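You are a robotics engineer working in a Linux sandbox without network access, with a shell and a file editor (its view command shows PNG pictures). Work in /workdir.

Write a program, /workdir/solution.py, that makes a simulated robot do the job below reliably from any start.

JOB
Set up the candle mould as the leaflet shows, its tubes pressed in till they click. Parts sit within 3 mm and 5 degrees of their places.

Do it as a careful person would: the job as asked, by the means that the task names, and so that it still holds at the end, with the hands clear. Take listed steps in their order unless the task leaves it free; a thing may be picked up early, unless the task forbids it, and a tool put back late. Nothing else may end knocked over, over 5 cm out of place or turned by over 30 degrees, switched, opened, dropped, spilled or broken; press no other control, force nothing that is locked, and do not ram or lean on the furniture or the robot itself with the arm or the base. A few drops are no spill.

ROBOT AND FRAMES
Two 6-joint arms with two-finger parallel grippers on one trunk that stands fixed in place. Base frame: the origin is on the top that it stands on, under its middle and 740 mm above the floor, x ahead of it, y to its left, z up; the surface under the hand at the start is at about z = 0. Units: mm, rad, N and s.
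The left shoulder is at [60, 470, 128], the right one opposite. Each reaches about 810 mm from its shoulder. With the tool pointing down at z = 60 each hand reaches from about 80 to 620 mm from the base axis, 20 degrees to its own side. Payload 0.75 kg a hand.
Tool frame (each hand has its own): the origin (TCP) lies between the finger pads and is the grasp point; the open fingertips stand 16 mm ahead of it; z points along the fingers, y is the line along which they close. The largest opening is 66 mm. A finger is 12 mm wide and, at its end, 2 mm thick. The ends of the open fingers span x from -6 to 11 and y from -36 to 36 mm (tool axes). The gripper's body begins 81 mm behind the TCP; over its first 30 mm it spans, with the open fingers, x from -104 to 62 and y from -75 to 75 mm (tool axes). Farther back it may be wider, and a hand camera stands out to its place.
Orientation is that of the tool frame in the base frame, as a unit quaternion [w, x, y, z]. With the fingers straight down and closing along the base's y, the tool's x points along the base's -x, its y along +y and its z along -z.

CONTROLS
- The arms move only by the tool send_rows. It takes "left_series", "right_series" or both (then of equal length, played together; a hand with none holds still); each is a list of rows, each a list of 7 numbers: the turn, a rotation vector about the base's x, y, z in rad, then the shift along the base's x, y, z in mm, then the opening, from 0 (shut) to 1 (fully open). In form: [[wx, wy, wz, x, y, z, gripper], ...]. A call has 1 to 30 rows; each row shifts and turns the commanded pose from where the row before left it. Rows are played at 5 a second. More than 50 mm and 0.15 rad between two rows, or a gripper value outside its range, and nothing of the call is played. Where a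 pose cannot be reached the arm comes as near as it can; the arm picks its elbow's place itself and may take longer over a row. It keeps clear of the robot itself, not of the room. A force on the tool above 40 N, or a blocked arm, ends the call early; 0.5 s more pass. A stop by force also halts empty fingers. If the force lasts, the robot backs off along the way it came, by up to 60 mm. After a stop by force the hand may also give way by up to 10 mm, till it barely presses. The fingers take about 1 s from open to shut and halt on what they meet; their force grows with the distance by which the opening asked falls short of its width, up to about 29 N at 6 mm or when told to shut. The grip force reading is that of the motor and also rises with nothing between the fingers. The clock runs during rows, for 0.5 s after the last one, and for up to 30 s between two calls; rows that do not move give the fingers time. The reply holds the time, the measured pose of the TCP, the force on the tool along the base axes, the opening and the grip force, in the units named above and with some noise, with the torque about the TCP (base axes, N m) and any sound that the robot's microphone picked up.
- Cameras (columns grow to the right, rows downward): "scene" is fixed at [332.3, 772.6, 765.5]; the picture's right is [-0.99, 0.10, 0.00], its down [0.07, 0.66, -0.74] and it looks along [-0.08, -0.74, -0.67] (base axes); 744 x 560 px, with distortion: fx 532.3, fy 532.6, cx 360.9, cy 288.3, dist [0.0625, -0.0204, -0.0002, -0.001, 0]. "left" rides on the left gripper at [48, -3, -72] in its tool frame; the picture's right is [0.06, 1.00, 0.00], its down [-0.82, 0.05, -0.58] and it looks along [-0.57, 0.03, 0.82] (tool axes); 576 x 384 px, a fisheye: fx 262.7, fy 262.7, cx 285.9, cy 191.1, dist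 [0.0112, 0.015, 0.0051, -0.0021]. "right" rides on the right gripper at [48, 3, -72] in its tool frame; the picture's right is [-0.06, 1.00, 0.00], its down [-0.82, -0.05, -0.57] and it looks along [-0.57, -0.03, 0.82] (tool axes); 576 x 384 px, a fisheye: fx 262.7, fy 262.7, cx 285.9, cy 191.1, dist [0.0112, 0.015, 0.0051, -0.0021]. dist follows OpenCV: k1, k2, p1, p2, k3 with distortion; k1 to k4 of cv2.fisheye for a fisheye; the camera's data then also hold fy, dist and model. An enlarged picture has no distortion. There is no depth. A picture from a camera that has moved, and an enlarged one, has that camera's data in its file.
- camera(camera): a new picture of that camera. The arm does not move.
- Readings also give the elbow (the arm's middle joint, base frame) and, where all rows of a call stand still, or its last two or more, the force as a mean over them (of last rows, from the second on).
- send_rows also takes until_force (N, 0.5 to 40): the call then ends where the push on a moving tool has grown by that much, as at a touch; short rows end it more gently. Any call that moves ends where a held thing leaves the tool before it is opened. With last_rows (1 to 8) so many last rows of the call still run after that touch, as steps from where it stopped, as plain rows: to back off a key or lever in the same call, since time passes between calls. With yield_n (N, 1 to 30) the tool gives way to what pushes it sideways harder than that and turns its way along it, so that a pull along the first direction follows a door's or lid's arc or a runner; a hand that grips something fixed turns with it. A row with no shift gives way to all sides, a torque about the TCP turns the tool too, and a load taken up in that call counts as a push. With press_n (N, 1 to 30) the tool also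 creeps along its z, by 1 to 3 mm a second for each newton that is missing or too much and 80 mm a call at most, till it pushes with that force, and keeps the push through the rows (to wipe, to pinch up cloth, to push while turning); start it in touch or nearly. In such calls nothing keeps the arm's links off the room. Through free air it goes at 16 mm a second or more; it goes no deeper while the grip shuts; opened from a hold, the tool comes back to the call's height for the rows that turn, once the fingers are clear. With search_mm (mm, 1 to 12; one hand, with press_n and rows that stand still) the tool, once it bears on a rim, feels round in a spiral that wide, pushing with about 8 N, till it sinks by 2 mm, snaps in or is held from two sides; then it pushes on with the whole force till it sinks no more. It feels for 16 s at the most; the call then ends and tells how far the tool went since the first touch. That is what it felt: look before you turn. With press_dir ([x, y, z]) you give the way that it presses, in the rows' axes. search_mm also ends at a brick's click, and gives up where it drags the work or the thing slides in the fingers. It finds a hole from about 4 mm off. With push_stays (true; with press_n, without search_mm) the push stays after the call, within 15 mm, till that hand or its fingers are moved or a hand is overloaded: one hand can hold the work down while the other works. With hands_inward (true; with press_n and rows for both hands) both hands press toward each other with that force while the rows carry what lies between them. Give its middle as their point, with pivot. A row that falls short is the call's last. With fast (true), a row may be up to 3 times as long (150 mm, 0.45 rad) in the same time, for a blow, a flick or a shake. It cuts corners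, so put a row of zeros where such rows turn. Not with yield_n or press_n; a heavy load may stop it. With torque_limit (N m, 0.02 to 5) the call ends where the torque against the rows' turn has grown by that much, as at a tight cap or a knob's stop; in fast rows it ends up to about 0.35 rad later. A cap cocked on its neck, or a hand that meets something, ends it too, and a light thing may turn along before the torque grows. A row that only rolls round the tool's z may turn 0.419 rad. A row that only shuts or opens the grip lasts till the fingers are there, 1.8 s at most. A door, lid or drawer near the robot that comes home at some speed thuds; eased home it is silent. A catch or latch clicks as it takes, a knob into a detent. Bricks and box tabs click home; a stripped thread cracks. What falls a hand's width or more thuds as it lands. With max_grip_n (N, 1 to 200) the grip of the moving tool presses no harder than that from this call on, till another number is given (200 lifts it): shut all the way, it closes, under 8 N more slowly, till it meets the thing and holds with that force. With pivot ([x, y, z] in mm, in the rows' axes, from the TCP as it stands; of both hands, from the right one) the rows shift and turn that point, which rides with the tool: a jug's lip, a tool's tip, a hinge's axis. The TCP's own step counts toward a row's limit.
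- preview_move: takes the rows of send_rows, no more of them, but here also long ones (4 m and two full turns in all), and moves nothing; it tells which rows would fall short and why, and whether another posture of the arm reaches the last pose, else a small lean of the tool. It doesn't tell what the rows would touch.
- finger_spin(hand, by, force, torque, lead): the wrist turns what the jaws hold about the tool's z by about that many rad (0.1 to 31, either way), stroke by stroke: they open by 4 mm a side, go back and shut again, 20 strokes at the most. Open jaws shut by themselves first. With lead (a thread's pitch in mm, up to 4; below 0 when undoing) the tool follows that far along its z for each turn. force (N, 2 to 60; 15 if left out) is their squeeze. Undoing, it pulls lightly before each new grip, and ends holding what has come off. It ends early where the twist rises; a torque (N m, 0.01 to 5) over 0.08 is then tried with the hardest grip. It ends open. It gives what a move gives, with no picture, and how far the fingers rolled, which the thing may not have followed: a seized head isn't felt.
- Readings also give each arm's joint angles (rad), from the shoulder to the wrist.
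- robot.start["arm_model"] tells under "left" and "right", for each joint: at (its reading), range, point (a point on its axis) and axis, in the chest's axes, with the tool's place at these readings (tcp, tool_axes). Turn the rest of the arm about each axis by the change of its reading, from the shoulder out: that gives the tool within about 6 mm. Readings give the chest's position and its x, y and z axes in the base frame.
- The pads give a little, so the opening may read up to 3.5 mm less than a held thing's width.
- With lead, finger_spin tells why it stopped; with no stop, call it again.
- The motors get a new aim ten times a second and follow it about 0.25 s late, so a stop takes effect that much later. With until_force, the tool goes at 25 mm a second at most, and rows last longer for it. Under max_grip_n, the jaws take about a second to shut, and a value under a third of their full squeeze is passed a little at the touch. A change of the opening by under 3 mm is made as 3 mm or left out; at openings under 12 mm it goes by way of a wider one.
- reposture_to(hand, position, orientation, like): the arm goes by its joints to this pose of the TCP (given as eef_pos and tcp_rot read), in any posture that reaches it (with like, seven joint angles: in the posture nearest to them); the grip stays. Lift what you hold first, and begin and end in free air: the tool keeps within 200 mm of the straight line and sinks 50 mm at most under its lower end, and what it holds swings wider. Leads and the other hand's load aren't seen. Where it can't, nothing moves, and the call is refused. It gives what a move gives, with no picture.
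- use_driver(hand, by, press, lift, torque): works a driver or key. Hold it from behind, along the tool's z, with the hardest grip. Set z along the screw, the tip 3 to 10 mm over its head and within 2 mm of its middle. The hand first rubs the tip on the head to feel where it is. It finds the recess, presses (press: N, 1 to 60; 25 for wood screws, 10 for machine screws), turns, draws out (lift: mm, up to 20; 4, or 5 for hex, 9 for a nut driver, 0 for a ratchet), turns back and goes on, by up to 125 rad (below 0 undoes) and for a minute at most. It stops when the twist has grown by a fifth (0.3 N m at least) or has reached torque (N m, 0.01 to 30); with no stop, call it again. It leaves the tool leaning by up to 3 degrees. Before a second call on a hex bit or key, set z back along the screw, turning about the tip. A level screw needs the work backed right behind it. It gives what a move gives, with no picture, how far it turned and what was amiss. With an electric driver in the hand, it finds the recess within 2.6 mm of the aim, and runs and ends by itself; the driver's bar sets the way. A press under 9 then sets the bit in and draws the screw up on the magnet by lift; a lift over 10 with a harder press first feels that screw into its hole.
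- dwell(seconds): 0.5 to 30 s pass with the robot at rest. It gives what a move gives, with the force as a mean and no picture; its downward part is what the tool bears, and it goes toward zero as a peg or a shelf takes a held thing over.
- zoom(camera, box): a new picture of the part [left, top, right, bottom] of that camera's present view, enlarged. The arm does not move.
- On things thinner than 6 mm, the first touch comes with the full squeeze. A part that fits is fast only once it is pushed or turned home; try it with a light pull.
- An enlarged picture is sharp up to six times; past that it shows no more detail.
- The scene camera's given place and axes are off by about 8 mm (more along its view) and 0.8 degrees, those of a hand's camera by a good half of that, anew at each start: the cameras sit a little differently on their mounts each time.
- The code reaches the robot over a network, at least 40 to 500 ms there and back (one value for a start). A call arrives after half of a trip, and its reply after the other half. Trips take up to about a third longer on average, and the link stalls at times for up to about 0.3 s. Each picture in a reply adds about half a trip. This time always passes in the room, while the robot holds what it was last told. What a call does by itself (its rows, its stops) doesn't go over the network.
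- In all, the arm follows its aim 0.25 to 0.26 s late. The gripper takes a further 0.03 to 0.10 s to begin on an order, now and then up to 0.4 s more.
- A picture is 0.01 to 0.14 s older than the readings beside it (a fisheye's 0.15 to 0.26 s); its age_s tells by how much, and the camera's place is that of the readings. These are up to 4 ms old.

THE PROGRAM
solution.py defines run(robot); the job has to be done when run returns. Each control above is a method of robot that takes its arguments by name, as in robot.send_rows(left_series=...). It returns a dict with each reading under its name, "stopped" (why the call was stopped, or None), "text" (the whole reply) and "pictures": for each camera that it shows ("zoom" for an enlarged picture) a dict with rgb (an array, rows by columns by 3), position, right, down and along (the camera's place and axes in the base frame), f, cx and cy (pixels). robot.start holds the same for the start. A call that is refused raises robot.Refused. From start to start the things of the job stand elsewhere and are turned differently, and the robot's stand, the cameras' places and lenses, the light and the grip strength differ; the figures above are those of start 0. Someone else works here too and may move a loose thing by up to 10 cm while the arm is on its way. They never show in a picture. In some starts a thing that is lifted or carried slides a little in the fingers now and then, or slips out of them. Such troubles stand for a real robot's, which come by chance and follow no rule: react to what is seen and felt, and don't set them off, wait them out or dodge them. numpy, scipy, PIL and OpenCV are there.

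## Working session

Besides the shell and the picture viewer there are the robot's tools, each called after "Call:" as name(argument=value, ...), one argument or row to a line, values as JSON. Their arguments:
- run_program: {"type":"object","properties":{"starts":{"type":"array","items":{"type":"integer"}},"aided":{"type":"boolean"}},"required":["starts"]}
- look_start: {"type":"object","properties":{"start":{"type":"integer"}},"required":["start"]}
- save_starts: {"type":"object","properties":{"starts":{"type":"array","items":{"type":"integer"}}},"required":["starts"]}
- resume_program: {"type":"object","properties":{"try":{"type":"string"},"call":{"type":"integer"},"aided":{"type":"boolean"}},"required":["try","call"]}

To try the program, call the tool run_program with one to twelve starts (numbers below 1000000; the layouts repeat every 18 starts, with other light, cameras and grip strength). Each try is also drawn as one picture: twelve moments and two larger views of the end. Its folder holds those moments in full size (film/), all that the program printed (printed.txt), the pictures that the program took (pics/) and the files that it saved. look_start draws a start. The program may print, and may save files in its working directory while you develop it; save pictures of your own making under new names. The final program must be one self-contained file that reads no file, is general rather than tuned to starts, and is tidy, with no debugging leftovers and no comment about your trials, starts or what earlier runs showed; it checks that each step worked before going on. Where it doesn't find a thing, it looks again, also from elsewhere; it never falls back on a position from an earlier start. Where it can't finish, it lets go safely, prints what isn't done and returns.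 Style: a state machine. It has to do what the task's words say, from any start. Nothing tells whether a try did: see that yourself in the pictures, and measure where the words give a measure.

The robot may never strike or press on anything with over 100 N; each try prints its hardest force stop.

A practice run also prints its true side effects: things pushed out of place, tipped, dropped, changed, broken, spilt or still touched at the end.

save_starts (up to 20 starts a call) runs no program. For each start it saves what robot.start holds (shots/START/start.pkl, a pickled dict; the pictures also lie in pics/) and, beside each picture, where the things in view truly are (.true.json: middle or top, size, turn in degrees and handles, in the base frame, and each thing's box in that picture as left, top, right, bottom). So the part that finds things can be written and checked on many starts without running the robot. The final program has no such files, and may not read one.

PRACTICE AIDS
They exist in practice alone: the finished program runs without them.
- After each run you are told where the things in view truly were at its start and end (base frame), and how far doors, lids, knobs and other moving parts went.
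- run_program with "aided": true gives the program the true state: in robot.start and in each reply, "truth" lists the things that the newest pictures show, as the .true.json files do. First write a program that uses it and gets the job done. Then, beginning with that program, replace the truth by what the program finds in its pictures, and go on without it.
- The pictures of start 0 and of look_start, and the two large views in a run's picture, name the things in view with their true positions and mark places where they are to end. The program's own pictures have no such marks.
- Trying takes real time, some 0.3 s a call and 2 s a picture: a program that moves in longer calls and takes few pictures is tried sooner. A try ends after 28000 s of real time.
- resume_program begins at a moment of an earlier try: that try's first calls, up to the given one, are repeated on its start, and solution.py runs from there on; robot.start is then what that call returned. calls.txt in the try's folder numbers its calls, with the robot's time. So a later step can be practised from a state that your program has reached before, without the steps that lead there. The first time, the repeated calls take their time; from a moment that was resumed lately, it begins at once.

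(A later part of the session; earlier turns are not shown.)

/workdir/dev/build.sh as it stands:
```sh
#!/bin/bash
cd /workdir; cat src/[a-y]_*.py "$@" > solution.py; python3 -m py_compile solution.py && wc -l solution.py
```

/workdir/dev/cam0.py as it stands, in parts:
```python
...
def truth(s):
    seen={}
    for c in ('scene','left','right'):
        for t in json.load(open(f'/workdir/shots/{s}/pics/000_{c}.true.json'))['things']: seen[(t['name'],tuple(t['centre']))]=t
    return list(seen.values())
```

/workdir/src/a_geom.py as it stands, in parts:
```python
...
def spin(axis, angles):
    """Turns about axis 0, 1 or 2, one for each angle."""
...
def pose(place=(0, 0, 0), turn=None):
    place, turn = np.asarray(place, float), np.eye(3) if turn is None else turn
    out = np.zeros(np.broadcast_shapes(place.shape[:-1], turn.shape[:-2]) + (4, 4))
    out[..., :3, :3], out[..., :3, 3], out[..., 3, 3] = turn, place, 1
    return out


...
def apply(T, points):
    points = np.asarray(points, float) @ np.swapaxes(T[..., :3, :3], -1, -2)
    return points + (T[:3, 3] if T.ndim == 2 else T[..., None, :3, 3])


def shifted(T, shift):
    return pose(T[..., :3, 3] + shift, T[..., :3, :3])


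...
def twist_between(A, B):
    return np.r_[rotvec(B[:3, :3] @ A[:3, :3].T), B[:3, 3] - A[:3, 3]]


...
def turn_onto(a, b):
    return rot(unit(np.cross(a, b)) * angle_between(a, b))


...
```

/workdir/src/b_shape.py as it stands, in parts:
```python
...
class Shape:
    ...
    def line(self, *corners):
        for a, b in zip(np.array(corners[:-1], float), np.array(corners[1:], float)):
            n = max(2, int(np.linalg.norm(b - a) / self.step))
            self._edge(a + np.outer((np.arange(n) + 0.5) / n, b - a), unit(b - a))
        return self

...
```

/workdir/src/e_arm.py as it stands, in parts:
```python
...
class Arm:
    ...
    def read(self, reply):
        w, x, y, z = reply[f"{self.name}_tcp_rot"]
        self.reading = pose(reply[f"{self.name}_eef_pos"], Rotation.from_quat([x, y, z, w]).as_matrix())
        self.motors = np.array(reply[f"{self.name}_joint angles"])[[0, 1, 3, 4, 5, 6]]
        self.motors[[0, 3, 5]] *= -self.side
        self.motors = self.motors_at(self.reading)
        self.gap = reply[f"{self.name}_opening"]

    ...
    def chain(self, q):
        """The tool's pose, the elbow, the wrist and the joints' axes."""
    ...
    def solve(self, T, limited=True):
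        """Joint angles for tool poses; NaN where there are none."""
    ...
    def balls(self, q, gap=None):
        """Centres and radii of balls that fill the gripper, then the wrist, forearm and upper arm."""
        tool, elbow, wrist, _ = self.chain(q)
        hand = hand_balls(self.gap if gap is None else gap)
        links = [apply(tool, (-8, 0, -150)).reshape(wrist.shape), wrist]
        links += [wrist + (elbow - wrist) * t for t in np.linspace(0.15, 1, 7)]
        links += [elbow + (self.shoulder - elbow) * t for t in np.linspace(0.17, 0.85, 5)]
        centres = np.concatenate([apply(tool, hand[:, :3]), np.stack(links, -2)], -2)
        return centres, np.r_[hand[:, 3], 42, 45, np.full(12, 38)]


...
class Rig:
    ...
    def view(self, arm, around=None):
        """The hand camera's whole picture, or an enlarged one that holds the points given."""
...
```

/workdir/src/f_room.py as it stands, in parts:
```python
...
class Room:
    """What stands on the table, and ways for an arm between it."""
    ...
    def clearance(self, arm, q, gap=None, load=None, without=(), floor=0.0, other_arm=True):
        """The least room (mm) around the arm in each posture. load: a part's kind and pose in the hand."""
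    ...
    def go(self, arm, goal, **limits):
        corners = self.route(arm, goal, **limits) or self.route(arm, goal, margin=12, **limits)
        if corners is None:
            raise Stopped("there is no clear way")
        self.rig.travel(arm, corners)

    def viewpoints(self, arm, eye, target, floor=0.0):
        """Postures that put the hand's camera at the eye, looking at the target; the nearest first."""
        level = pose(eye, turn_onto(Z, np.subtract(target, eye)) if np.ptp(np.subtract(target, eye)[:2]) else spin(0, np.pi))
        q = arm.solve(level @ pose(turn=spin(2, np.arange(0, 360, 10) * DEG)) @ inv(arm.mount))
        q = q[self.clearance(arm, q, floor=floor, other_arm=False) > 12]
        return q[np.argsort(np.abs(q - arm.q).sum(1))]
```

```bash
cd /workdir; cat dev/dv.py dev/rec.py dev/e1.py dev/cam0.py tmp/v1.py tmp/mont.py; cat solution.py | head -60; ls runs/006_start7 runs/005_start7; ls start0/pics shots/0 shots/0/pics; cat shots/0/pics/*left*.true.json | head -60
```

```text
import sys,pickle,glob,time; sys.path.insert(0,'/workdir/dev')
for f in sorted(glob.glob('/workdir/src/[a-y]_*.py')): exec(compile(open(f).read(),f,'exec'))
import kin0
np.set_printoptions(precision=2,suppress=True,linewidth=160)
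def draw(view,items,scale=1.0,others=()):
    im=cv2.resize(view.rgb[:,:,::-1],None,fx=scale,fy=scale,interpolation=cv2.INTER_CUBIC).copy()
    for i,(sh,T) in enumerate(items):
        o=Outline(view,sh,T,[x for j,x in enumerate(items) if j!=i]+list(others))
        if not len(o.pixels): continue
        w,g=view.edges_across(o.pixels,o.normals,4); hit=((np.abs(w)<1.5)&(g>0.3)).any(1)
        for p,h in zip(o.pixels,hit):
            p=(p+0.5)*scale-0.5
            cv2.circle(im,(int(p[0]*8+.5),int(p[1]*8+.5)),8,(0,255,0) if h else (255,0,255),-1,cv2.LINE_AA,3)
    return im
def mont(ims,cols,w,out='/workdir/tmp/m1.png',labels=None):
    o=[]
    for i,im in enumerate(ims):
        im=cv2.resize(im,(w,int(im.shape[0]*w/im.shape[1])),interpolation=cv2.INTER_AREA if w<im.shape[1] else cv2.INTER_CUBIC)
        if labels: cv2.putText(im,str(labels[i]),(4,14),0,0.45,(0,255,255),1)
        o.append(im)
    H=max(i.shape[0] for i in o); o=[np.vstack([i,np.zeros((H-i.shape[0],w,3),np.uint8)]) for i in o]
    while len(o)%cols: o.append(o[0]*0)
    cv2.imwrite(out,np.vstack([np.hstack(o[i:i+cols]) for i in range(0,len(o),cols)]))
def shots(run):
    out=[]; last=None
    for i,(n,k,d) in enumerate(pickle.load(open(f'/workdir/runs/{run}/log.pkl','rb'))):
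        if 'left_eef_pos' in d: last=d
        if n in('zoom','camera'): out.append(dict(i=i,kind=n,cam=k['camera'],pic=list(d['pictures'].values())[0],read=last,args=k))
    return out
def readT(r,h): return pose(r[h+'_eef_pos'],kin0.q2R(r[h+'_tcp_rot']))
from scipy.spatial import cKDTree
def fit_geom(fn,g,free,items,ways_fn,blurs=(6,4,3,2,1.5,1.1,1,1),verbose=True):
    "items: list of [view,T,others]; g: dict"
    g=dict(g)
    for blur in blurs:
        sh=fn(g); H=np.eye(len(free))*0.3; b=np.zeros(len(free)); keep=[]
        pert=[fn({**g,k:g[k]+1e-4}) for k in free]
        for it in items:
            v,T,oth=it; o=Outline(v,sh,T,oth)
            if len(o.pixels)<12: continue
            eye=apply(inv(T),v.eye); P=apply(T,sh.outline(eye)[0]); idx=cKDTree(P).query(o.points)[1]
            Jg=[]
            for p in pert:
                Q=apply(T,p.outline(eye)[0])
                Jg.append(((v.project(Q[idx])-o.pixels)*o.normals).sum(1)/1e-4 if len(Q)==len(P) else np.zeros(len(idx)))
            Jg=np.array(Jg).T; ways=ways_fn(v,T); Jp=o.across@ways.T
            wh,we=v.edges_across(o.pixels,o.normals,int(2.5*blur+3)); be=we*np.exp(-wh**2/(2*blur**2)); shr=be/(be.sum(1,keepdims=True)+.12)
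            w=shr.sum(1); r=(shr*wh).sum(1)
            A=np.linalg.inv(Jp.T@(Jp*w[:,None])+np.eye(len(ways))); Bm=Jp.T@(Jg*w[:,None]); c=Jp.T@r
            H+=Jg.T@(Jg*w[:,None])-Bm.T@A@Bm; b+=Jg.T@r-Bm.T@A@c; keep.append((it,A,Bm,c,ways))
        d=np.linalg.solve(H,b)
        for k,x in zip(free,d): g[k]+=x
        for it,A,Bm,c,ways in keep: it[1]=twisted(it[1],(A@(c-Bm@d))@ways)
    if verbose: print({k:round(float(x),2) for k,x in g.items()})
    return g
def camways(v,T,a=3,s=8): return np.vstack([turns(T,v.eye,X*a*DEG,Y*a*DEG,Z*a*DEG),slides(X*s,Y*s,Z*s)])
import pickle,time
class Rec:
    def __init__(s,robot): s.r=robot; s.log=[]; s.Refused=robot.Refused; s.start=robot.start; s.add('start',{},robot.start)
    def add(s,n,k,r):
        d={a:b for a,b in r.items() if a!='pictures'}
        d['pictures']={c:{a:b for a,b in p.items() if a!='rgb' or n=='start'} for c,p in r.get('pictures',{}).items()}
        s.log.append((n,k,d))
    def __getattr__(s,n):
        def f(**k):
            r=getattr(s.r,n)(**k); s.add(n,k,r); return r
        return f
    def save(s): pickle.dump(s.log,open('log.pkl','wb'))
def run(robot):
    import os,sys
    print(os.getcwd(), os.path.exists('/workdir/dev'), os.cpu_count())
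    R=Rec(robot)
    try:
        def go(h,p,M):
            q=ik(h,p,M)
            t=time.time()
            r=R.reposture_to(hand=h,position=[float(x) for x in p],orientation=R2q(M),like=[float(x) for x in q])
            print('go',np.round(q,3),'\n  got',r[h+'_joint angles'],np.round(np.array(r[h+'_eef_pos'])-p,1),np.round(np.degrees(rv(q2R(r[h+'_tcp_rot'])@M.T)),1),r[h+'_wrist_force'],r['clock'],round(time.time()-t,2),list(r.get('pictures',{})))
            return r
        r=go('left',[260,300,260],toolR(-0.8,1.3))
        print(r['text'])
        t=time.time(); r=R.camera(camera='left'); print(r['text'],time.time()-t)
        for i in range(3):
            t=time.time(); r=R.send_rows(left_series=[[0,0,0,0,0,0,1]]); print(r['text'] if i==0 else r['left_eef_pos'],time.time()-t,list(r.get('pictures',{})))
        for ax in range(3):
            for d in [1]*6+[-1]*8+[3,3,-3,-3,10,-10]:
                row=[0,0,0,0,0,0,1]; row[3+ax]=d
                r=R.send_rows(left_series=[row]); print(ax,d,r['left_eef_pos'],r['left_joint angles'],r['left_wrist_force'],r['clock'])
        r=R.preview_move(left_series=[[0,0,0,500,0,0,1]]); print(r)
        r=R.dwell(seconds=2); print(r['text'])
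        r=go('left',[300,80,150],toolR(-1.1,0.6,np.pi*0.96))
        R.camera(camera='left'); R.camera(camera='scene')
        r=R.zoom(camera='left',box=[140,100,440,300]); print(r['text'],{k:v for k,v in r['pictures']['zoom'].items() if k!='rgb'},r['pictures']['zoom']['rgb'].shape)
        r=R.zoom(camera='left',box=[0,0,576,384]); print(r['text'],{k:v for k,v in r['pictures']['zoom'].items() if k!='rgb'})
        r=R.zoom(camera='left',box=[0,0,200,200]); print(r['text'],{k:v for k,v in r['pictures']['zoom'].items() if k!='rgb'})
        print(r['truth'])
    finally: R.save()
import numpy as np, cv2, pickle, json
def camR(p): 
    R=np.array([p['right'],p['down'],p['along']],float).T
    U,_,V=np.linalg.svd(R); return U@V
def projc(p,C):
    x,y,z=C[...,0],C[...,1],C[...,2]
    m=p.get('model')
    if m=='fisheye':
        r=np.hypot(x,y)+1e-9; t=np.arctan2(r,z); k=p['dist']; t2=t*t
        s=t*(1+t2*(k[0]+t2*(k[1]+t2*(k[2]+t2*k[3]))))/r; a,b=x*s,y*s
    else:
        z=np.maximum(z,1e-3); a,b=x/z,y/z
        if m:
            k=p['dist']; r2=np.minimum(a*a+b*b,2); s=1+r2*(k[0]+r2*(k[1]+r2*k[4]))
            a,b=a*s+2*k[2]*a*b+k[3]*(r2+2*a*a), b*s+k[2]*(r2+2*b*b)+2*k[3]*a*b
    return np.stack([p['f']*a+p['cx'],p.get('fy',p['f'])*b+p['cy']],-1)
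def proj(p,P): return projc(p,(np.asarray(P,float)-p['position'])@camR(p))
def ortho(p,z,x0=-150,x1=700,y0=-560,y1=600,s=1.0):
    X,Y=np.meshgrid(np.arange(x1,x0,-s),np.arange(y1,y0,-s),indexing='ij')
    uv=proj(p,np.stack([X,Y,0*X+z],-1)).astype(np.float32)
    return cv2.remap(p['rgb'],uv[...,0],uv[...,1],cv2.INTER_LINEAR)
def truth(s):
    seen={}
    for c in ('scene','left','right'):
        for t in json.load(open(f'/workdir/shots/{s}/pics/000_{c}.true.json'))['things']: seen[(t['name'],tuple(t['centre']))]=t
    return list(seen.values())
exec(open('/workdir/dev/dv.py').read())
class Fake: start=pickle.load(open('shots/0/start.pkl','rb'))
rig=Rig(Fake); room=Room(rig); a=rig.arms[0]
print(a.q,a.tool,a.reading)
for eye,tg in (((290,120,400),(280,40,0)),((130,250,400),(100,240,0)),((420,330,400),(430,330,0)),((330,470,400),(330,470,0)),((400,150,380),(450,100,0)),((150,120,380),(100,60,0))):
    t=time.time(); q=room.viewpoints(a,eye,tg,floor=265); print(eye,len(q),time.time()-t)
    for x in q[np.argsort(q[:,5])][::4]:
        C=a.chain(x)[0]@a.mount; print('   ',x,'free side',round(yaw_of(-C[:3,1])/DEG),room.clearance(a,x,floor=265,other_arm=False).round())
import sys,cv2,numpy as np
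out=sys.argv[1]; cols=int(sys.argv[2]); w=int(sys.argv[3]); fs=sys.argv[4:]
ims=[]
for f in fs:
    im=cv2.imread(f); h=int(im.shape[0]*w/im.shape[1]); im=cv2.resize(im,(w,h),interpolation=cv2.INTER_AREA if w<im.shape[1] else cv2.INTER_CUBIC)
    cv2.putText(im,f.split('/')[-1][:-4],(4,14),0,0.45,(0,255,255),1); ims.append(im)
H=max(i.shape[0] for i in ims)
ims=[np.vstack([i,np.zeros((H-i.shape[0],w,3),np.uint8)]) for i in ims]
while len(ims)%cols: ims.append(ims[0]*0)
cv2.imwrite(out,np.vstack([np.hstack(ims[i:i+cols]) for i in range(0,len(ims),cols)]))
import sys; sys.path.insert(0,'/workdir/dev')
from kin0 import *
from cam0 import *
def run(robot):
    R=Rec(robot)
    try:
        def go(h,p,M,q=None):
            q=ik(h,p,M) if q is None else q
            return R.reposture_to(hand=h,position=[float(x) for x in p],orientation=R2q(M),like=[float(x) for x in q])
        def zoom(h,b): return R.zoom(camera=h,box=[288-b,192-b,288+b,192+b])
        # right camera looks along +y
        M=toolR(np.pi/2,0.6,0); c=np.array([300,-180,250.]); go('right',c-M@CAMP['right'],M)
        for g in (1,0):
            for a in (0,-np.pi/2,-np.pi):
                go('left',[300,170,170],toolR(a,np.pi/2)); R.send_rows(left_series=[[0,0,0,0,0,0,g]]*4); zoom('right',135)
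                R.zoom(camera='right',box=[288-45,192-45-42,288+45,192+45-42])
        go('left',[300,330,300],toolR(0,1.5))
        # close looks at the pan's end
        tg=np.array([183,-248,15])+80*np.array([np.cos(-1.29),np.sin(-1.29),0])
        for az,pt,ro in ((0.9,1.3,0.8),(0.9,1.5,-2.0),(0.9,1.5,2.2)):
            M=toolR(az,pt,ro); p=lookpose('right',tg,170,M); go('right',p+[0,0,100],M); go('right',p,M); R.dwell(seconds=.5); zoom('right',60); go('right',p+[0,0,100],M)
        # mast and arms
        go('right',[400,-300,250],toolR(1.3,1.0,0)); R.camera(camera='right'); R.camera(camera='scene')
    finally: R.save()
runs/005_start7:
calls.txt
film
film.png
log.pkl
pics
printed.txt
solution.py

runs/006_start7:
calls.txt
film
film.png
log.pkl
pics
printed.txt
solution.py
shots/0:
pics
start.pkl

shots/0/pics:
000_left.json
000_left.png
000_left.true.json
000_right.json
000_right.png
000_right.true.json
000_scene.json
000_scene.png
000_scene.true.json

start0/pics:
000_left.json
000_left.png
000_right.json
000_right.png
000_scene.json
000_scene.png
{"time_s": 0.0, "things": [{"name": "pouring pan", "centre": [304.0, 391.0, 13.0], "size": [190.0, 54.0, 25.0], "yaw": 9.0, "tilt": 0, "foot_top_z": [0.0, 25.0], "box": [439, -7, 550, 152]}, {"name": "wick bar", "centre": [25.0, 196.0, 9.0], "size": [181.0, 16.0, 18.0], "yaw": 128.0, "tilt": 0, "foot_top_z": [0.0, 18.0]}, {"name": "wick pin", "centre": [11.0, -237.0, 79.0], "size": [16.0, 16.0, 148.0], "yaw": 95.0, "tilt": 1, "foot_top_z": [5.0, 153.0]}, {"name": "wick pin", "centre": [6.0, -178.0, 79.0], "size": [16.0, 16.0, 148.0], "yaw": 95.0, "tilt": 1, "foot_top_z": [5.0, 153.0]}, {"name": "wick pin", "centre": [2.0, -118.0, 79.0], "size": [16.0, 16.0, 148.0], "yaw": 95.0, "tilt": 1, "foot_top_z": [5.0, 153.0]}, {"name":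 "mould tube", "centre": [311.0, -255.0, 14.0], "size": [33.0, 31.0, 120.0], "yaw": -22.0, "tilt": 89, "foot_top_z": [-3.0, 32.0], "box": [-14, -2, 89, 99]}, {"name": "mould tube", "centre": [211.0, -273.0, 14.0], "size": [33.0, 31.0, 120.0], "yaw": -178.0, "tilt": 89, "foot_top_z": [-3.0, 32.0], "box": [11, -57, 69, 2]}, {"name": "mould tube", "centre": [255.0, 132.0, 14.0], "size": [33.0, 31.0, 120.0], "yaw": -169.0, "tilt": 89, "foot_top_z": [-3.0, 32.0], "box": [283, -28, 401, 17]}, {"name": "tube block", "centre": [299.0, -165.0, 11.0], "size": [180.0, 50.0, 22.0], "yaw": 71.0, "tilt": 0, "foot_top_z": [0.0, 22.0], "box": [2, -48, 174, 105]}, {"name": "pin block", "centre": [7.0, -178.0, 25.0], "size": [170.0, 50.0, 50.0], "yaw": 94.0, "tilt": 0, "foot_top_z": [0.0, 50.0]}]}
```

View /workdir/start0/pics/000_scene.png

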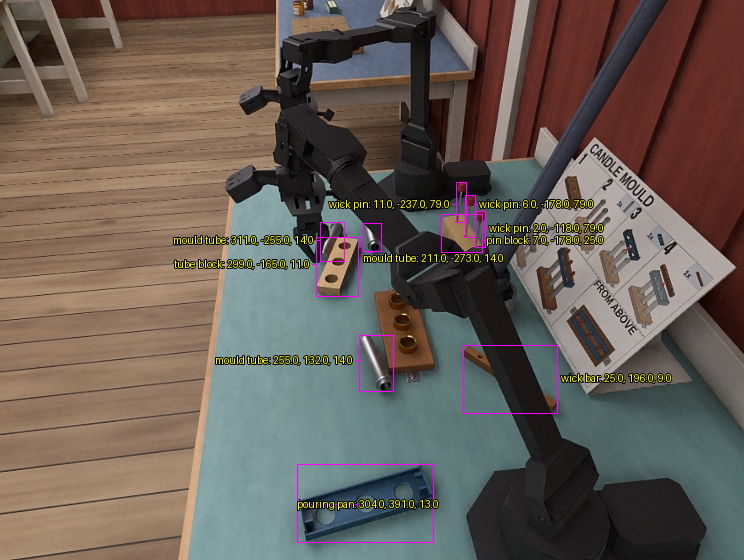

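```bash
cd /workdir; python3 - <<'E'
import re
s=open('src/e_arm.py').read()
s=s.replace("links = [apply(tool, (-8, 0, -150)).reshape(wrist.shape), wrist]","links = [apply(tool, [(-8, 0, -150)])[..., 0, :], wrist]")
open('src/e_arm.py','w').write(s)
s=open('src/f_room.py').read()
s=s.replace("level = pose(eye, turn_onto(Z, np.subtract(target, eye)) if np.ptp(np.subtract(target, eye)[:2]) else spin(0, np.pi))","level = pose(eye, turn_onto(-Z, np.subtract(target, eye)) @ spin(0, np.pi))")
open('src/f_room.py','w').write(s)
E
python3 tmp/v1.py
python3 - <<'E'
import sys; sys.path.insert(0,'/workdir/dev')
from cam0 import truth
for s in range(18):
    T=truth(s); o=[]
    for nm,ab in (('mould tube','T'),('pouring pan','Pan'),('wick bar','Bar'),('pin block','PB'),('tube block','TB')):
        o+=[f"{ab}({t['centre'][0]:.0f},{t['centre'][1]:.0f},{t['yaw']:.0f}{'U' if nm=='mould tube' and t['tilt']<45 else ''})" for t in T if t['name']==nm]
    print(s,' '.join(o))
E
```

```text
[-0.95  0.6   0.59  0.    1.98 -0.94] [[ -1.     0.01  -0.01 346.  ]
 [  0.01   1.     0.02  68.6 ]
 [  0.01   0.02  -1.   253.2 ]
 [  0.     0.     0.     1.  ]] [[ -1.     0.01  -0.01 346.  ]
 [  0.01   1.     0.02  68.6 ]
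 [  0.01   0.02  -1.   253.2 ]
 [  0.     0.     0.     1.  ]]
(290, 120, 400) 21 0.0028009414672851562
    [-0.94 -0.2   1.69 -0.22  0.9  -2.94] free side -59 36.0
    [-0.73 -0.07  1.57 -0.71  1.22 -1.96] free side -100 32.0
    [-0.69  0.2   1.21 -0.78  1.71 -1.41] free side -141 33.0
    [-1.22  0.31  0.94  0.51  1.9   1.41] free side 39 32.0
    [-1.23  0.    1.4   0.5   1.37  1.9 ] free side 0 32.0
    [-1.07 -0.19  1.66  0.14  0.94  2.74] free side -39 34.0
(130, 250, 400) 20 0.0018038749694824219
    [-1.09 -0.77  2.03 -0.25  1.3  -2.81] free side -80 34.0
    [-0.74 -0.58  1.96 -0.67  1.63 -1.84] free side -120 36.0
    [-0.78 -0.34  1.78 -0.67  1.95 -1.24] free side -160 35.0
    [-1.71 -0.37  1.75  0.54  1.89  1.45] free side 10 34.0
    [-1.7  -0.62  1.94  0.49  1.54  2.06] free side -30 34.0
(420, 330, 400) 20 0.0017523765563964844
    [-0.31 -0.27  1.7  -0.13  1.09 -2.84] free side -30 34.0
    [-0.11 -0.12  1.54 -0.55  1.42 -1.96] free side -70 34.0
    [-0.09  0.15  1.21 -0.62  1.87 -1.4 ] free side -110 33.0
    [-0.67  0.1   1.28  0.64  1.79  1.61] free side 60 35.0
    [-0.62 -0.16  1.59  0.52  1.34  2.21] free side 20 35.0
(330, 470, 400) 20 0.001794576644897461
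    [ 0.12 -0.64  1.96 -0.18  1.23 -2.78] free side -10 34.0
    [ 0.41 -0.46  1.85 -0.59  1.56 -1.85] free side -50 34.0
    [ 0.4  -0.21  1.64 -0.6   1.92 -1.26] free side -90 34.0
    [-0.42 -0.27  1.69  0.62  1.83  1.52] free side 80 34.0
    [-0.38 -0.52  1.89  0.53  1.46  2.15] free side 40 34.0
(400, 150, 380) 14 0.0018303394317626953
    [-0.72 -0.05  1.61 -0.14  0.8  -2.86] free side -50 14.0
    [-0.54  0.09  1.42 -0.61  1.18 -1.9 ] free side -90 13.0
    [-1.    0.2   1.25  0.65  1.4   1.78] free side 20 14.0
    [-0.88 -0.02  1.56  0.4   0.91  2.51] free side -20 16.0
(150, 120, 380) 14 0.0019249916076660156
    [-1.24 -0.39  1.92 -0.29  0.9  -2.88] free side -79 15.0
    [-0.97 -0.05  1.61 -0.81  1.59 -1.42] free side -150 13.0
    [-1.53  0.2   1.15  0.38  2.    1.09] free side 40 15.0
    [-1.46 -0.34  1.84  0.24  1.01  2.48] free side -50 12.0
0 T(311,-255,-22) T(211,-273,-178) T(255,132,-169) Pan(304,391,9) Bar(25,196,128) PB(7,-178,94) TB(299,-165,71)
1 T(164,-308,7) T(267,-430,90) T(-34,-180,-14) Pan(328,230,-2) Bar(145,138,15) PB(100,-250,90) TB(220,-270,90)
2 T(418,178,-110) T(281,491,47) T(381,284,167) Pan(194,-308,135) Bar(438,-158,-161) PB(525,202,-99) TB(280,320,-90)
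3 T(527,340,25) T(149,165,32) T(280,378,95) Pan(283,-318,135) Bar(170,-18,100) PB(487,175,-119) TB(280,220,-90)
4 T(148,-31,-66) T(253,402,21) T(243,-46,-10) Pan(198,-256,122) Bar(387,-409,123) PB(373,187,-102) TB(280,220,-90)
5 T(325,101,-83) T(164,-2,-53) T(185,186,163) Pan(492,-353,157) Bar(391,-218,167) PB(381,251,-67) TB(280,220,-90)
6 T(246,104,52U) T(214,35,-35) T(214,-71,-3) Pan(152,-255,-11) Bar(334,-180,130) PB(432,180,-81) TB(280,320,-90)
7 T(369,496,141) T(300,187,94) T(129,315,-52) Pan(183,-248,-74) Bar(156,9,-23) PB(484,261,-113) TB(280,320,-90)
8 T(181,41,-122) T(468,39,-91) T(481,272,-129) Pan(332,-291,103) Bar(122,-112,-113) PB(357,195,-91) TB(280,220,-90)
9 T(160,140,169) T(231,47,-50) T(369,174,163) Pan(165,-116,78) Bar(303,-361,17) PB(493,123,-118) TB(280,220,-90)
10 T(66,152,167) T(179,339,-118) T(311,-20,-157) Pan(47,-281,-1) Bar(343,-187,110) PB(306,149,-79) TB(180,220,-90)
11 T(401,8,-105) T(223,121,147U) T(448,142,154) Pan(272,-362,150) Bar(409,-190,62) PB(326,294,-79) TB(230,270,-90)
12 T(329,270,-178) T(478,258,144) T(118,41,3) Pan(161,-269,-110) Bar(365,-290,147) PB(400,200,-90) TB(280,220,-90)
13 T(510,137,-176) T(117,122,163) T(375,377,35) Pan(125,-220,-66) Bar(366,-288,-148) PB(380,156,-79) TB(280,220,-90)
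14 T(418,133,81) T(186,29,-12) T(243,161,90) Pan(161,-279,-80) Bar(359,-273,130) PB(417,261,-54) TB(230,270,-90)
15 T(169,277,18) T(160,-3,-58) T(495,344,124) Pan(299,-337,-135) Bar(501,-132,170) PB(397,88,-71) TB(280,220,-90)
16 T(210,-83,156) T(355,-257,-87) T(317,32,105) Pan(331,244,112) Bar(-17,169,10) PB(42,-245,106) TB(170,-270,90)
17 T(401,281,9) T(209,385,-167) T(382,-179,81) Pan(190,-224,104) Bar(432,-234,-131) PB(468,101,-91) TB(280,220,-90)
```

```bash
cd /workdir; df -h . | tail -1; du -sh runs; ls runs/006_start7/pics | head -20; head -20 runs/006_start7/calls.txt | cut -c1-200; cat runs/006_start7/pics/$(ls runs/006_start7/pics | grep zoom.json | head -1); python3 - <<'E'
import pickle
s=pickle.load(open('/workdir/shots/0/start.pkl','rb'))
print(s['arm_model']['left']); print({k:v for k,v in s['pictures']['left'].items() if k!='rgb'})
L=pickle.load(open('/workdir/runs/006_start7/log.pkl','rb'))
print([(i,n) for i,(n,k,d) in enumerate(L)][:12]); print(L[2][2]['text'])
E
```

```text
/dev/vda        252G  2.1G   80G   3% /
525M	runs
000_left.json
000_left.png
000_right.json
000_right.png
000_scene.json
000_scene.png
004_zoom.json
004_zoom.png
005_zoom.json
005_zoom.png
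009_zoom.json
009_zoom.png
010_zoom.json
010_zoom.png
014_zoom.json
014_zoom.png
015_zoom.json
015_zoom.png
019_zoom.json
019_zoom.png
1 1.9 s reposture_to
2 3.2 s reposture_to
3 4.5 s send_rows
4 4.6 s zoom
5 4.7 s zoom
6 6.7 s reposture_to
7 8.2 s send_rows
8 8.3 s zoom
9 8.4 s zoom
10 10.4 s reposture_to
11 11.7 s send_rows
12 11.8 s zoom
13 11.9 s zoom
14 15.0 s reposture_to
15 17.2 s send_rows
16 17.2 s zoom
17 17.4 s zoom
18 19.4 s reposture_to
19 20.7 s send_rows
20 20.8 s zoom
{"position": [301.4, -181.4, 246.7], "right": [-0.9974, 0.0421, 0.0573], "down": [0.0575, 0.0015, 0.9983], "along": [0.0419, 0.9991, -0.0039], "f": 463.7, "cx": 282.4, "cy": 285.5, "age_s": 0.214}{'at': [0.95138, 0.60074, 0.0, 0.59184, 0.00105, 1.9724, 0.9444], 'range': [[-3.05433, 3.05433], [-1.81514, 1.22173], [0.0, 0.0], [0.03491, 3.10669], [-3.05433, 3.05433], [-1.8326, 2.19911], [-3.05433, 3.05433]], 'point': [[60.0, 470.0, -48.0], [60.0, 470.0, 0.0], [60.0, 470.0, 0.0], [187.0, 291.9, 213.8], [294.9, 140.6, 287.7], [348.9, 64.9, 324.6], [347.4, 66.9, 219.9]], 'axis': [[0.0, 0.0, -1.0], [0.8142, 0.5806, 0.0], [0.0, 0.0, 0.0], [0.8142, 0.5806, 0.0], [-0.5396, 0.7567, -0.3692], [0.8144, 0.5803, -0.001], [0.0145, -0.0186, 0.9997]], 'slides': [False, False, False, False, False, False, False], 'tcp': [346.0, 68.6, 124.9], 'tool_axes': [[-0.9999, 0.0064, 0.0138], [0.0066, 0.9998, 0.0185], [-0.0137, 0.0185, -0.9997]]}
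{'position': array([299.6,  64. , 325.7]), 'right': array([-0.0524,  0.9984,  0.0199]), 'down': array([0.8243, 0.032 , 0.5652]), 'along': array([ 0.5636,  0.046 , -0.8247]), 'f': 262.7, 'cx': 285.9, 'cy': 191.1, 'fy': 262.7, 'dist': array([ 0.0112,  0.015 ,  0.0051, -0.0021]), 'model': 'fisheye', 'age_s': 0.195}
[(0, 'start'), (1, 'reposture_to'), (2, 'reposture_to'), (3, 'send_rows'), (4, 'zoom'), (5, 'zoom'), (6, 'reposture_to'), (7, 'send_rows'), (8, 'zoom'), (9, 'zoom'), (10, 'reposture_to'), (11, 'send_rows')]
clock: 3.2
left_eef_pos: [301.2, 171.7, 168.4]
left_tcp_rot: [-0.003, 0.002, 1.0, 0.005]
left_wrist_force: [1.5, -0.6, 3.0]
left_wrist_torque: [0.0, 0.04, -0.11]
left_opening: 66.0
left_grip_force: 0.1
left_joint angles: [0.892, 0.105, 0.0, 1.639, 0.0, 1.41, 0.887]
left_elbow: [116.9, 399.1, 419.9]
right_eef_pos: [304.9, -95.5, 244.5]
right_tcp_rot: [0.325, -0.624, 0.631, 0.327]
right_wrist_force: [1.5, 0.2, 4.4]
right_wrist_torque: [-0.06, 0.04, 0.07]
right_opening: 66.0
right_grip_force: 0.1
right_joint angles: [0.712, -0.091, 0.0, 1.908, 0.963, 0.852, -1.335]
right_elbow: [84.0, -449.1, 432.1]
chest position: [0.1, 0.1, 127.9]
chest axes: [[1.0, 0.0, 0.0], [0.0, 1.0, 0.0], [0.0, 0.0, 1.0]]
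```

```bash
cd /workdir; python3 - <<'E'
s=open('src/f_room.py').read()
old=s[s.index("    def viewpoints("):]
new='''    def viewpoints(self, arm, eye, target, floor=0.0):
        """Postures that put the hand's camera at the eye, looking at the target."""
        camera = pose(eye, turn_onto(-Z, np.subtract(target, eye)) @ spin(0, np.pi))
        q = arm.solve(camera @ pose(turn=spin(2, np.arange(0, 360, 10) * DEG)) @ inv(arm.mount))
        return q[self.clearance(arm, q, floor=floor, other_arm=False) > 10]
'''
open('src/f_room.py','w').write(s.replace(old,new))
E
cat > dev/rec.py <<'E'
import pickle,time,os,glob
class Rec:
    def __init__(s,robot): s.r=robot; s.log=[]; s.Refused=robot.Refused; s.start=robot.start; s.add('start',{},robot.start)
    def add(s,n,k,r):
        d={a:b for a,b in r.items() if a!='pictures'}
        d['pictures']={c:{a:b for a,b in p.items() if a!='rgb' or n=='start'} for c,p in r.get('pictures',{}).items()}
        s.log.append((n,k,d))
    def __getattr__(s,n):
        def f(**k):
            try: r=getattr(s.r,n)(**k)
            except s.Refused as e:
                s.log.append((n,k,{'refused':str(e),'pictures':{}})); raise
            s.add(n,k,r); return r
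        return f
    def save(s): pickle.dump(s.log,open('log.pkl','wb'))
def rundir(run):
    if isinstance(run,int): return sorted(glob.glob(f'/workdir/runs/*_start{run}'))[-1]
    return f'/workdir/runs/{run}'
def load_log(run):
    import cv2
    d=rundir(run); L=pickle.load(open(d+'/log.pkl','rb'))
    files=sorted([f for f in glob.glob(d+'/pics/*.png') if not os.path.basename(f).startswith('000_')],key=lambda f:int(os.path.basename(f).split('_')[0]))
    need=[(i,c,p) for i,(n,k,r) in enumerate(L) for c,p in r['pictures'].items() if 'rgb' not in p]
    for (i,c,p),f in zip(need,files[-len(need):]):
        assert f.endswith(c+'.png'),(i,c,f)
        p['rgb']=cv2.imread(f)[:,:,::-1]; p['file']=f
    return L
class End(BaseException): pass
class Replay:
    class Refused(Exception): pass
    def __init__(s,run,stop=None): s.log=load_log(run); s.start=s.log[0][2]; s.i=0; s.stop=stop or len(s.log)-1
    def __getattr__(s,n):
        def f(**k):
            if s.i>=s.stop: raise End('end of log')
            s.i+=1; m,kk,r=s.log[s.i]
            if m!=n: raise End(f'diverged at {s.i}: {n} vs {m}')
            if 'refused' in r: raise s.Refused(r['refused'])
            return r
        return f
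E
cat > dev/x1.py <<'E'


SURVEY = (((270, 110, 400), (260, 30), -50), ((130, 260, 400), (80, 220), -140), ((200, 300, 420), (330, 60), -60),
          ((330, 450, 400), (320, 440), 50), ((440, 240, 400), (470, 200), 15))
def run(robot):
    import sys; sys.path.insert(0,'/workdir/dev'); from rec import Rec
    np.set_printoptions(precision=2,suppress=True,linewidth=160)
    R=Rec(robot); rig=Rig(R); room=Room(rig); log=open('out.txt','w')
    try:
        for arm in rig.arms: rig.line(arm,shifted(arm.tool,Z*50),speed=25)
        def park(arm):
            q=arm.solve(pose((330,arm.side*450,330),spin(1,np.pi-0.5))); room.go(arm,q,floor=265)
        park(rig.arms[1])
        for arm in rig.arms:
            m=np.array([1,arm.side,1])
            for k,(eye,tg,up) in enumerate(SURVEY):
                q=room.viewpoints(arm,eye*m,np.r_[tg,0]*m,floor=265)
                C=arm.chain(q)[0]@arm.mount
                q=q[np.argmax(-C[:,:3,1]@(np.array([np.cos(up*DEG),np.sin(up*DEG),0])*m))]
                room.go(arm,q,floor=265)
                print(arm.name,k,q,(arm.q-q)/DEG,twist_between(arm.chain(q)[0],arm.tool)[3:],file=log)
                rig.view(arm)
                if k==0: rig.view(arm,apply(arm.tool,[(x,y,z) for x in (-18,18) for y in (-48,48) for z in (16,-22)]))
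                if k!=3: rig.view(arm,[(x,y,15) for x in (110,350) for y in (-170,170)])
            park(arm)
    finally: R.save()
E
dev/build.sh dev/x1.py; python3 - <<'E'
exec(open('/workdir/dev/dv.py').read()); exec(open('/workdir/dev/x1.py').read())
class Fake: start=pickle.load(open('shots/0/start.pkl','rb'))
rig=Rig(Fake); room=Room(rig)
for arm in rig.arms:
    print(arm.solve(pose((330,arm.side*450,330),spin(1,np.pi-0.5))))
    m=np.array([1,arm.side,1])
    for k,(eye,tg,up) in enumerate(SURVEY):
        q=room.viewpoints(arm,eye*m,np.r_[tg,0]*m,floor=265)
        C=arm.chain(q)[0]@arm.mount
        print(len(q),q[np.argmax(-C[:,:3,1]@(np.array([np.cos(up*DEG),np.sin(up*DEG),0])*m))])
E
```

```text
940 solution.py
[-0.11 -0.56  1.82  0.06  1.39 -0.11]
21 [-1.08 -0.21  1.69  0.04  0.9   2.94]
20 [-0.67 -0.49  1.93 -0.78  1.8  -1.46]
35 [-0.62 -0.92  2.27 -0.62  0.74 -2.45]
20 [-0.48 -0.42  1.81  0.56  1.61  1.91]
19 [-0.77  0.07  1.34  0.54  1.35  2.03]
[ 0.11 -0.56  1.82 -0.06  1.39  0.11]
21 [ 1.08 -0.21  1.69 -0.04  0.9  -2.94]
20 [ 0.67 -0.49  1.93  0.78  1.8   1.46]
35 [ 0.62 -0.92  2.27  0.62  0.74  2.45]
20 [ 0.48 -0.42  1.81 -0.56  1.61 -1.92]
19 [ 0.77  0.07  1.34 -0.54  1.35 -2.03]
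```

```bash
cd /workdir; python3 - <<'E'
s=open('dev/x1.py').read()
a=s.index('SURVEY'); b=s.index('def run')
s=s[:a]+'''SURVEY = (((270, 110, 400), (260, 30), -75), ((200, 300, 420), (330, 60), -60), ((130, 260, 400), (80, 220), -140),
          ((330, 450, 400), (320, 440), 50), ((440, 240, 400), (470, 200), 15))
'''+s[b:]
open('dev/x1.py','w').write(s)
E
dev/build.sh dev/x1.py
```

```text
940 solution.py
```

Call:
run_program(
  starts=[18],
)

```text
start 18: the program crashed; ended at 0 s after 0 calls; force stops 0; side effects: none; picture: runs/007_start18/film.png
truly, at the start (base frame, mm): pouring pan middle [304.0, 391.0, 13.0], turned 9.0 degrees; wick bar middle [25.0, 196.0, 9.0], turned 128.0 degrees; wick pin middle [11.0, -237.0, 79.0], turned 95.0 degrees; wick pin middle [6.0, -178.0, 79.0], turned 95.0 degrees; wick pin middle [2.0, -118.0, 79.0], turned 95.0 degrees; mould tube middle [311.0, -255.0, 14.0], turned -22.0 degrees; mould tube middle [211.0, -273.0, 14.0], turned -178.0 degrees; mould tube middle [255.0, 132.0, 14.0], turned -169.0 degrees; tube block middle [299.0, -165.0, 11.0], turned 71.0 degrees; pin block middle [7.0, -178.0, 25.0], turned 94.0 degrees
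truly, at the end (base frame, mm): pouring pan middle [304.0, 391.0, 13.0], turned 9.0 degrees; wick bar middle [25.0, 196.0, 9.0], turned 128.0 degrees; wick pin middle [11.0, -237.0, 79.0], turned 95.0 degrees; wick pin middle [6.0, -178.0, 79.0], turned 95.0 degrees; wick pin middle [2.0, -118.0, 79.0], turned 95.0 degrees; mould tube middle [311.0, -255.0, 14.0], turned -22.0 degrees; mould tube middle [211.0, -273.0, 14.0], turned -178.0 degrees; mould tube middle [255.0, 132.0, 14.0], turned -169.0 degrees; tube block middle [299.0, -165.0, 11.0], turned 71.0 degrees; pin block middle [7.0, -178.0, 25.0], turned 94.0 degrees
Traceback (most recent call last):
  File "solution.py", line 924, in run
    for arm in rig.arms: rig.line(arm,shifted(arm.tool,Z*50),speed=25)
                         ~~~~~~~~^^^^^^^^^^^^^^^^^^^^^^^^^^^^^^^^^^^^^
  File "solution.py", line 785, in line
    raise Stopped("the arm cannot follow that line")
<run_path>.Stopped: the arm cannot follow that line
```

```bash
cd /workdir; sed -i '/rig.line(arm,shifted(arm.tool,Z\*50)/d' dev/x1.py; dev/build.sh dev/x1.py
```

```text
939 solution.py
```

Call:
run_program(
  starts=[18],
)

```text
start 18: the program ran to its end; ended at 82 s after 37 calls; force stops 0; side effects: none; picture: runs/008_start18/film.png
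truly, at the start (base frame, mm): pouring pan middle [304.0, 391.0, 13.0], turned 9.0 degrees; wick bar middle [25.0, 196.0, 9.0], turned 128.0 degrees; wick pin middle [11.0, -237.0, 79.0], turned 95.0 degrees; wick pin middle [6.0, -178.0, 79.0], turned 95.0 degrees; wick pin middle [2.0, -118.0, 79.0], turned 95.0 degrees; mould tube middle [311.0, -255.0, 14.0], turned -22.0 degrees; mould tube middle [211.0, -273.0, 14.0], turned -178.0 degrees; mould tube middle [255.0, 132.0, 14.0], turned -169.0 degrees; tube block middle [299.0, -165.0, 11.0], turned 71.0 degrees; pin block middle [7.0, -178.0, 25.0], turned 94.0 degrees
truly, at the end (base frame, mm): pouring pan middle [304.0, 391.0, 13.0], turned 9.0 degrees; wick bar middle [25.0, 196.0, 9.0], turned 128.0 degrees; wick pin middle [11.0, -237.0, 79.0], turned 95.0 degrees; wick pin middle [6.0, -178.0, 79.0], turned 95.0 degrees; wick pin middle [2.0, -118.0, 79.0], turned 95.0 degrees; mould tube middle [311.0, -255.0, 14.0], turned -22.0 degrees; mould tube middle [211.0, -273.0, 14.0], turned -178.0 degrees; mould tube middle [255.0, 132.0, 14.0], turned -169.0 degrees; tube block middle [299.0, -165.0, 11.0], turned 71.0 degrees
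```

```bash
cd /workdir; cat runs/008_start18/out.txt; python3 tmp/mont.py tmp/m1.png 3 576 $(ls runs/008_start18/pics/*_{left,right}.png | grep -v 000_ | sort)
```

```text
left 0 [-0.95 -0.2   1.7  -0.33  0.91 -2.73] [-0.03  0.25  0.03 -0.52  0.25  0.25] [-1.43 -1.09 -2.18]
left 1 [-0.62 -0.92  2.27 -0.62  0.74 -2.44] [ 0.46 -0.02  0.17  0.79 -0.16 -0.49] [ 3.05  2.53 -1.87]
left 2 [-0.67 -0.49  1.93 -0.78  1.8  -1.45] [-0.24  0.04 -0.29 -0.26  0.07  0.14] [-1.01 -0.93  1.87]
left 3 [-0.48 -0.43  1.81  0.56  1.61  1.91] [-0.29 -0.39  0.59 -0.07 -0.34 -0.46] [-1.29 -0.96 -1.53]
left 4 [-0.77  0.06  1.35  0.54  1.35  2.03] [ 0.44  0.09 -0.17 -0.5   0.06  0.7 ] [ 1.22  1.56 -0.48]
right 0 [ 0.95 -0.2   1.7   0.34  0.91  2.73] [-0.47  0.22 -0.34  0.66 -0.02 -0.7 ] [2.57 0.41 1.54]
right 1 [ 0.61 -0.92  2.27  0.63  0.75  2.43] [ 0.31  0.21 -0.13 -1.24 -0.13  0.83] [ 1.53 -0.38 -1.21]
right 2 [ 0.67 -0.48  1.93  0.78  1.8   1.45] [-0.13 -0.02 -0.    0.57  0.17 -0.89] [-0.91  0.37  1.45]
right 3 [ 0.48 -0.43  1.81 -0.56  1.61 -1.92] [-0.25 -0.15  0.23  0.18  0.08  0.91] [-1.18 -1.23 -1.04]
right 4 [ 0.77  0.06  1.35 -0.54  1.35 -2.03] [ 0.06  0.09 -0.17  0.43 -0.14 -0.66] [-0.3   2.16 -0.15]
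```

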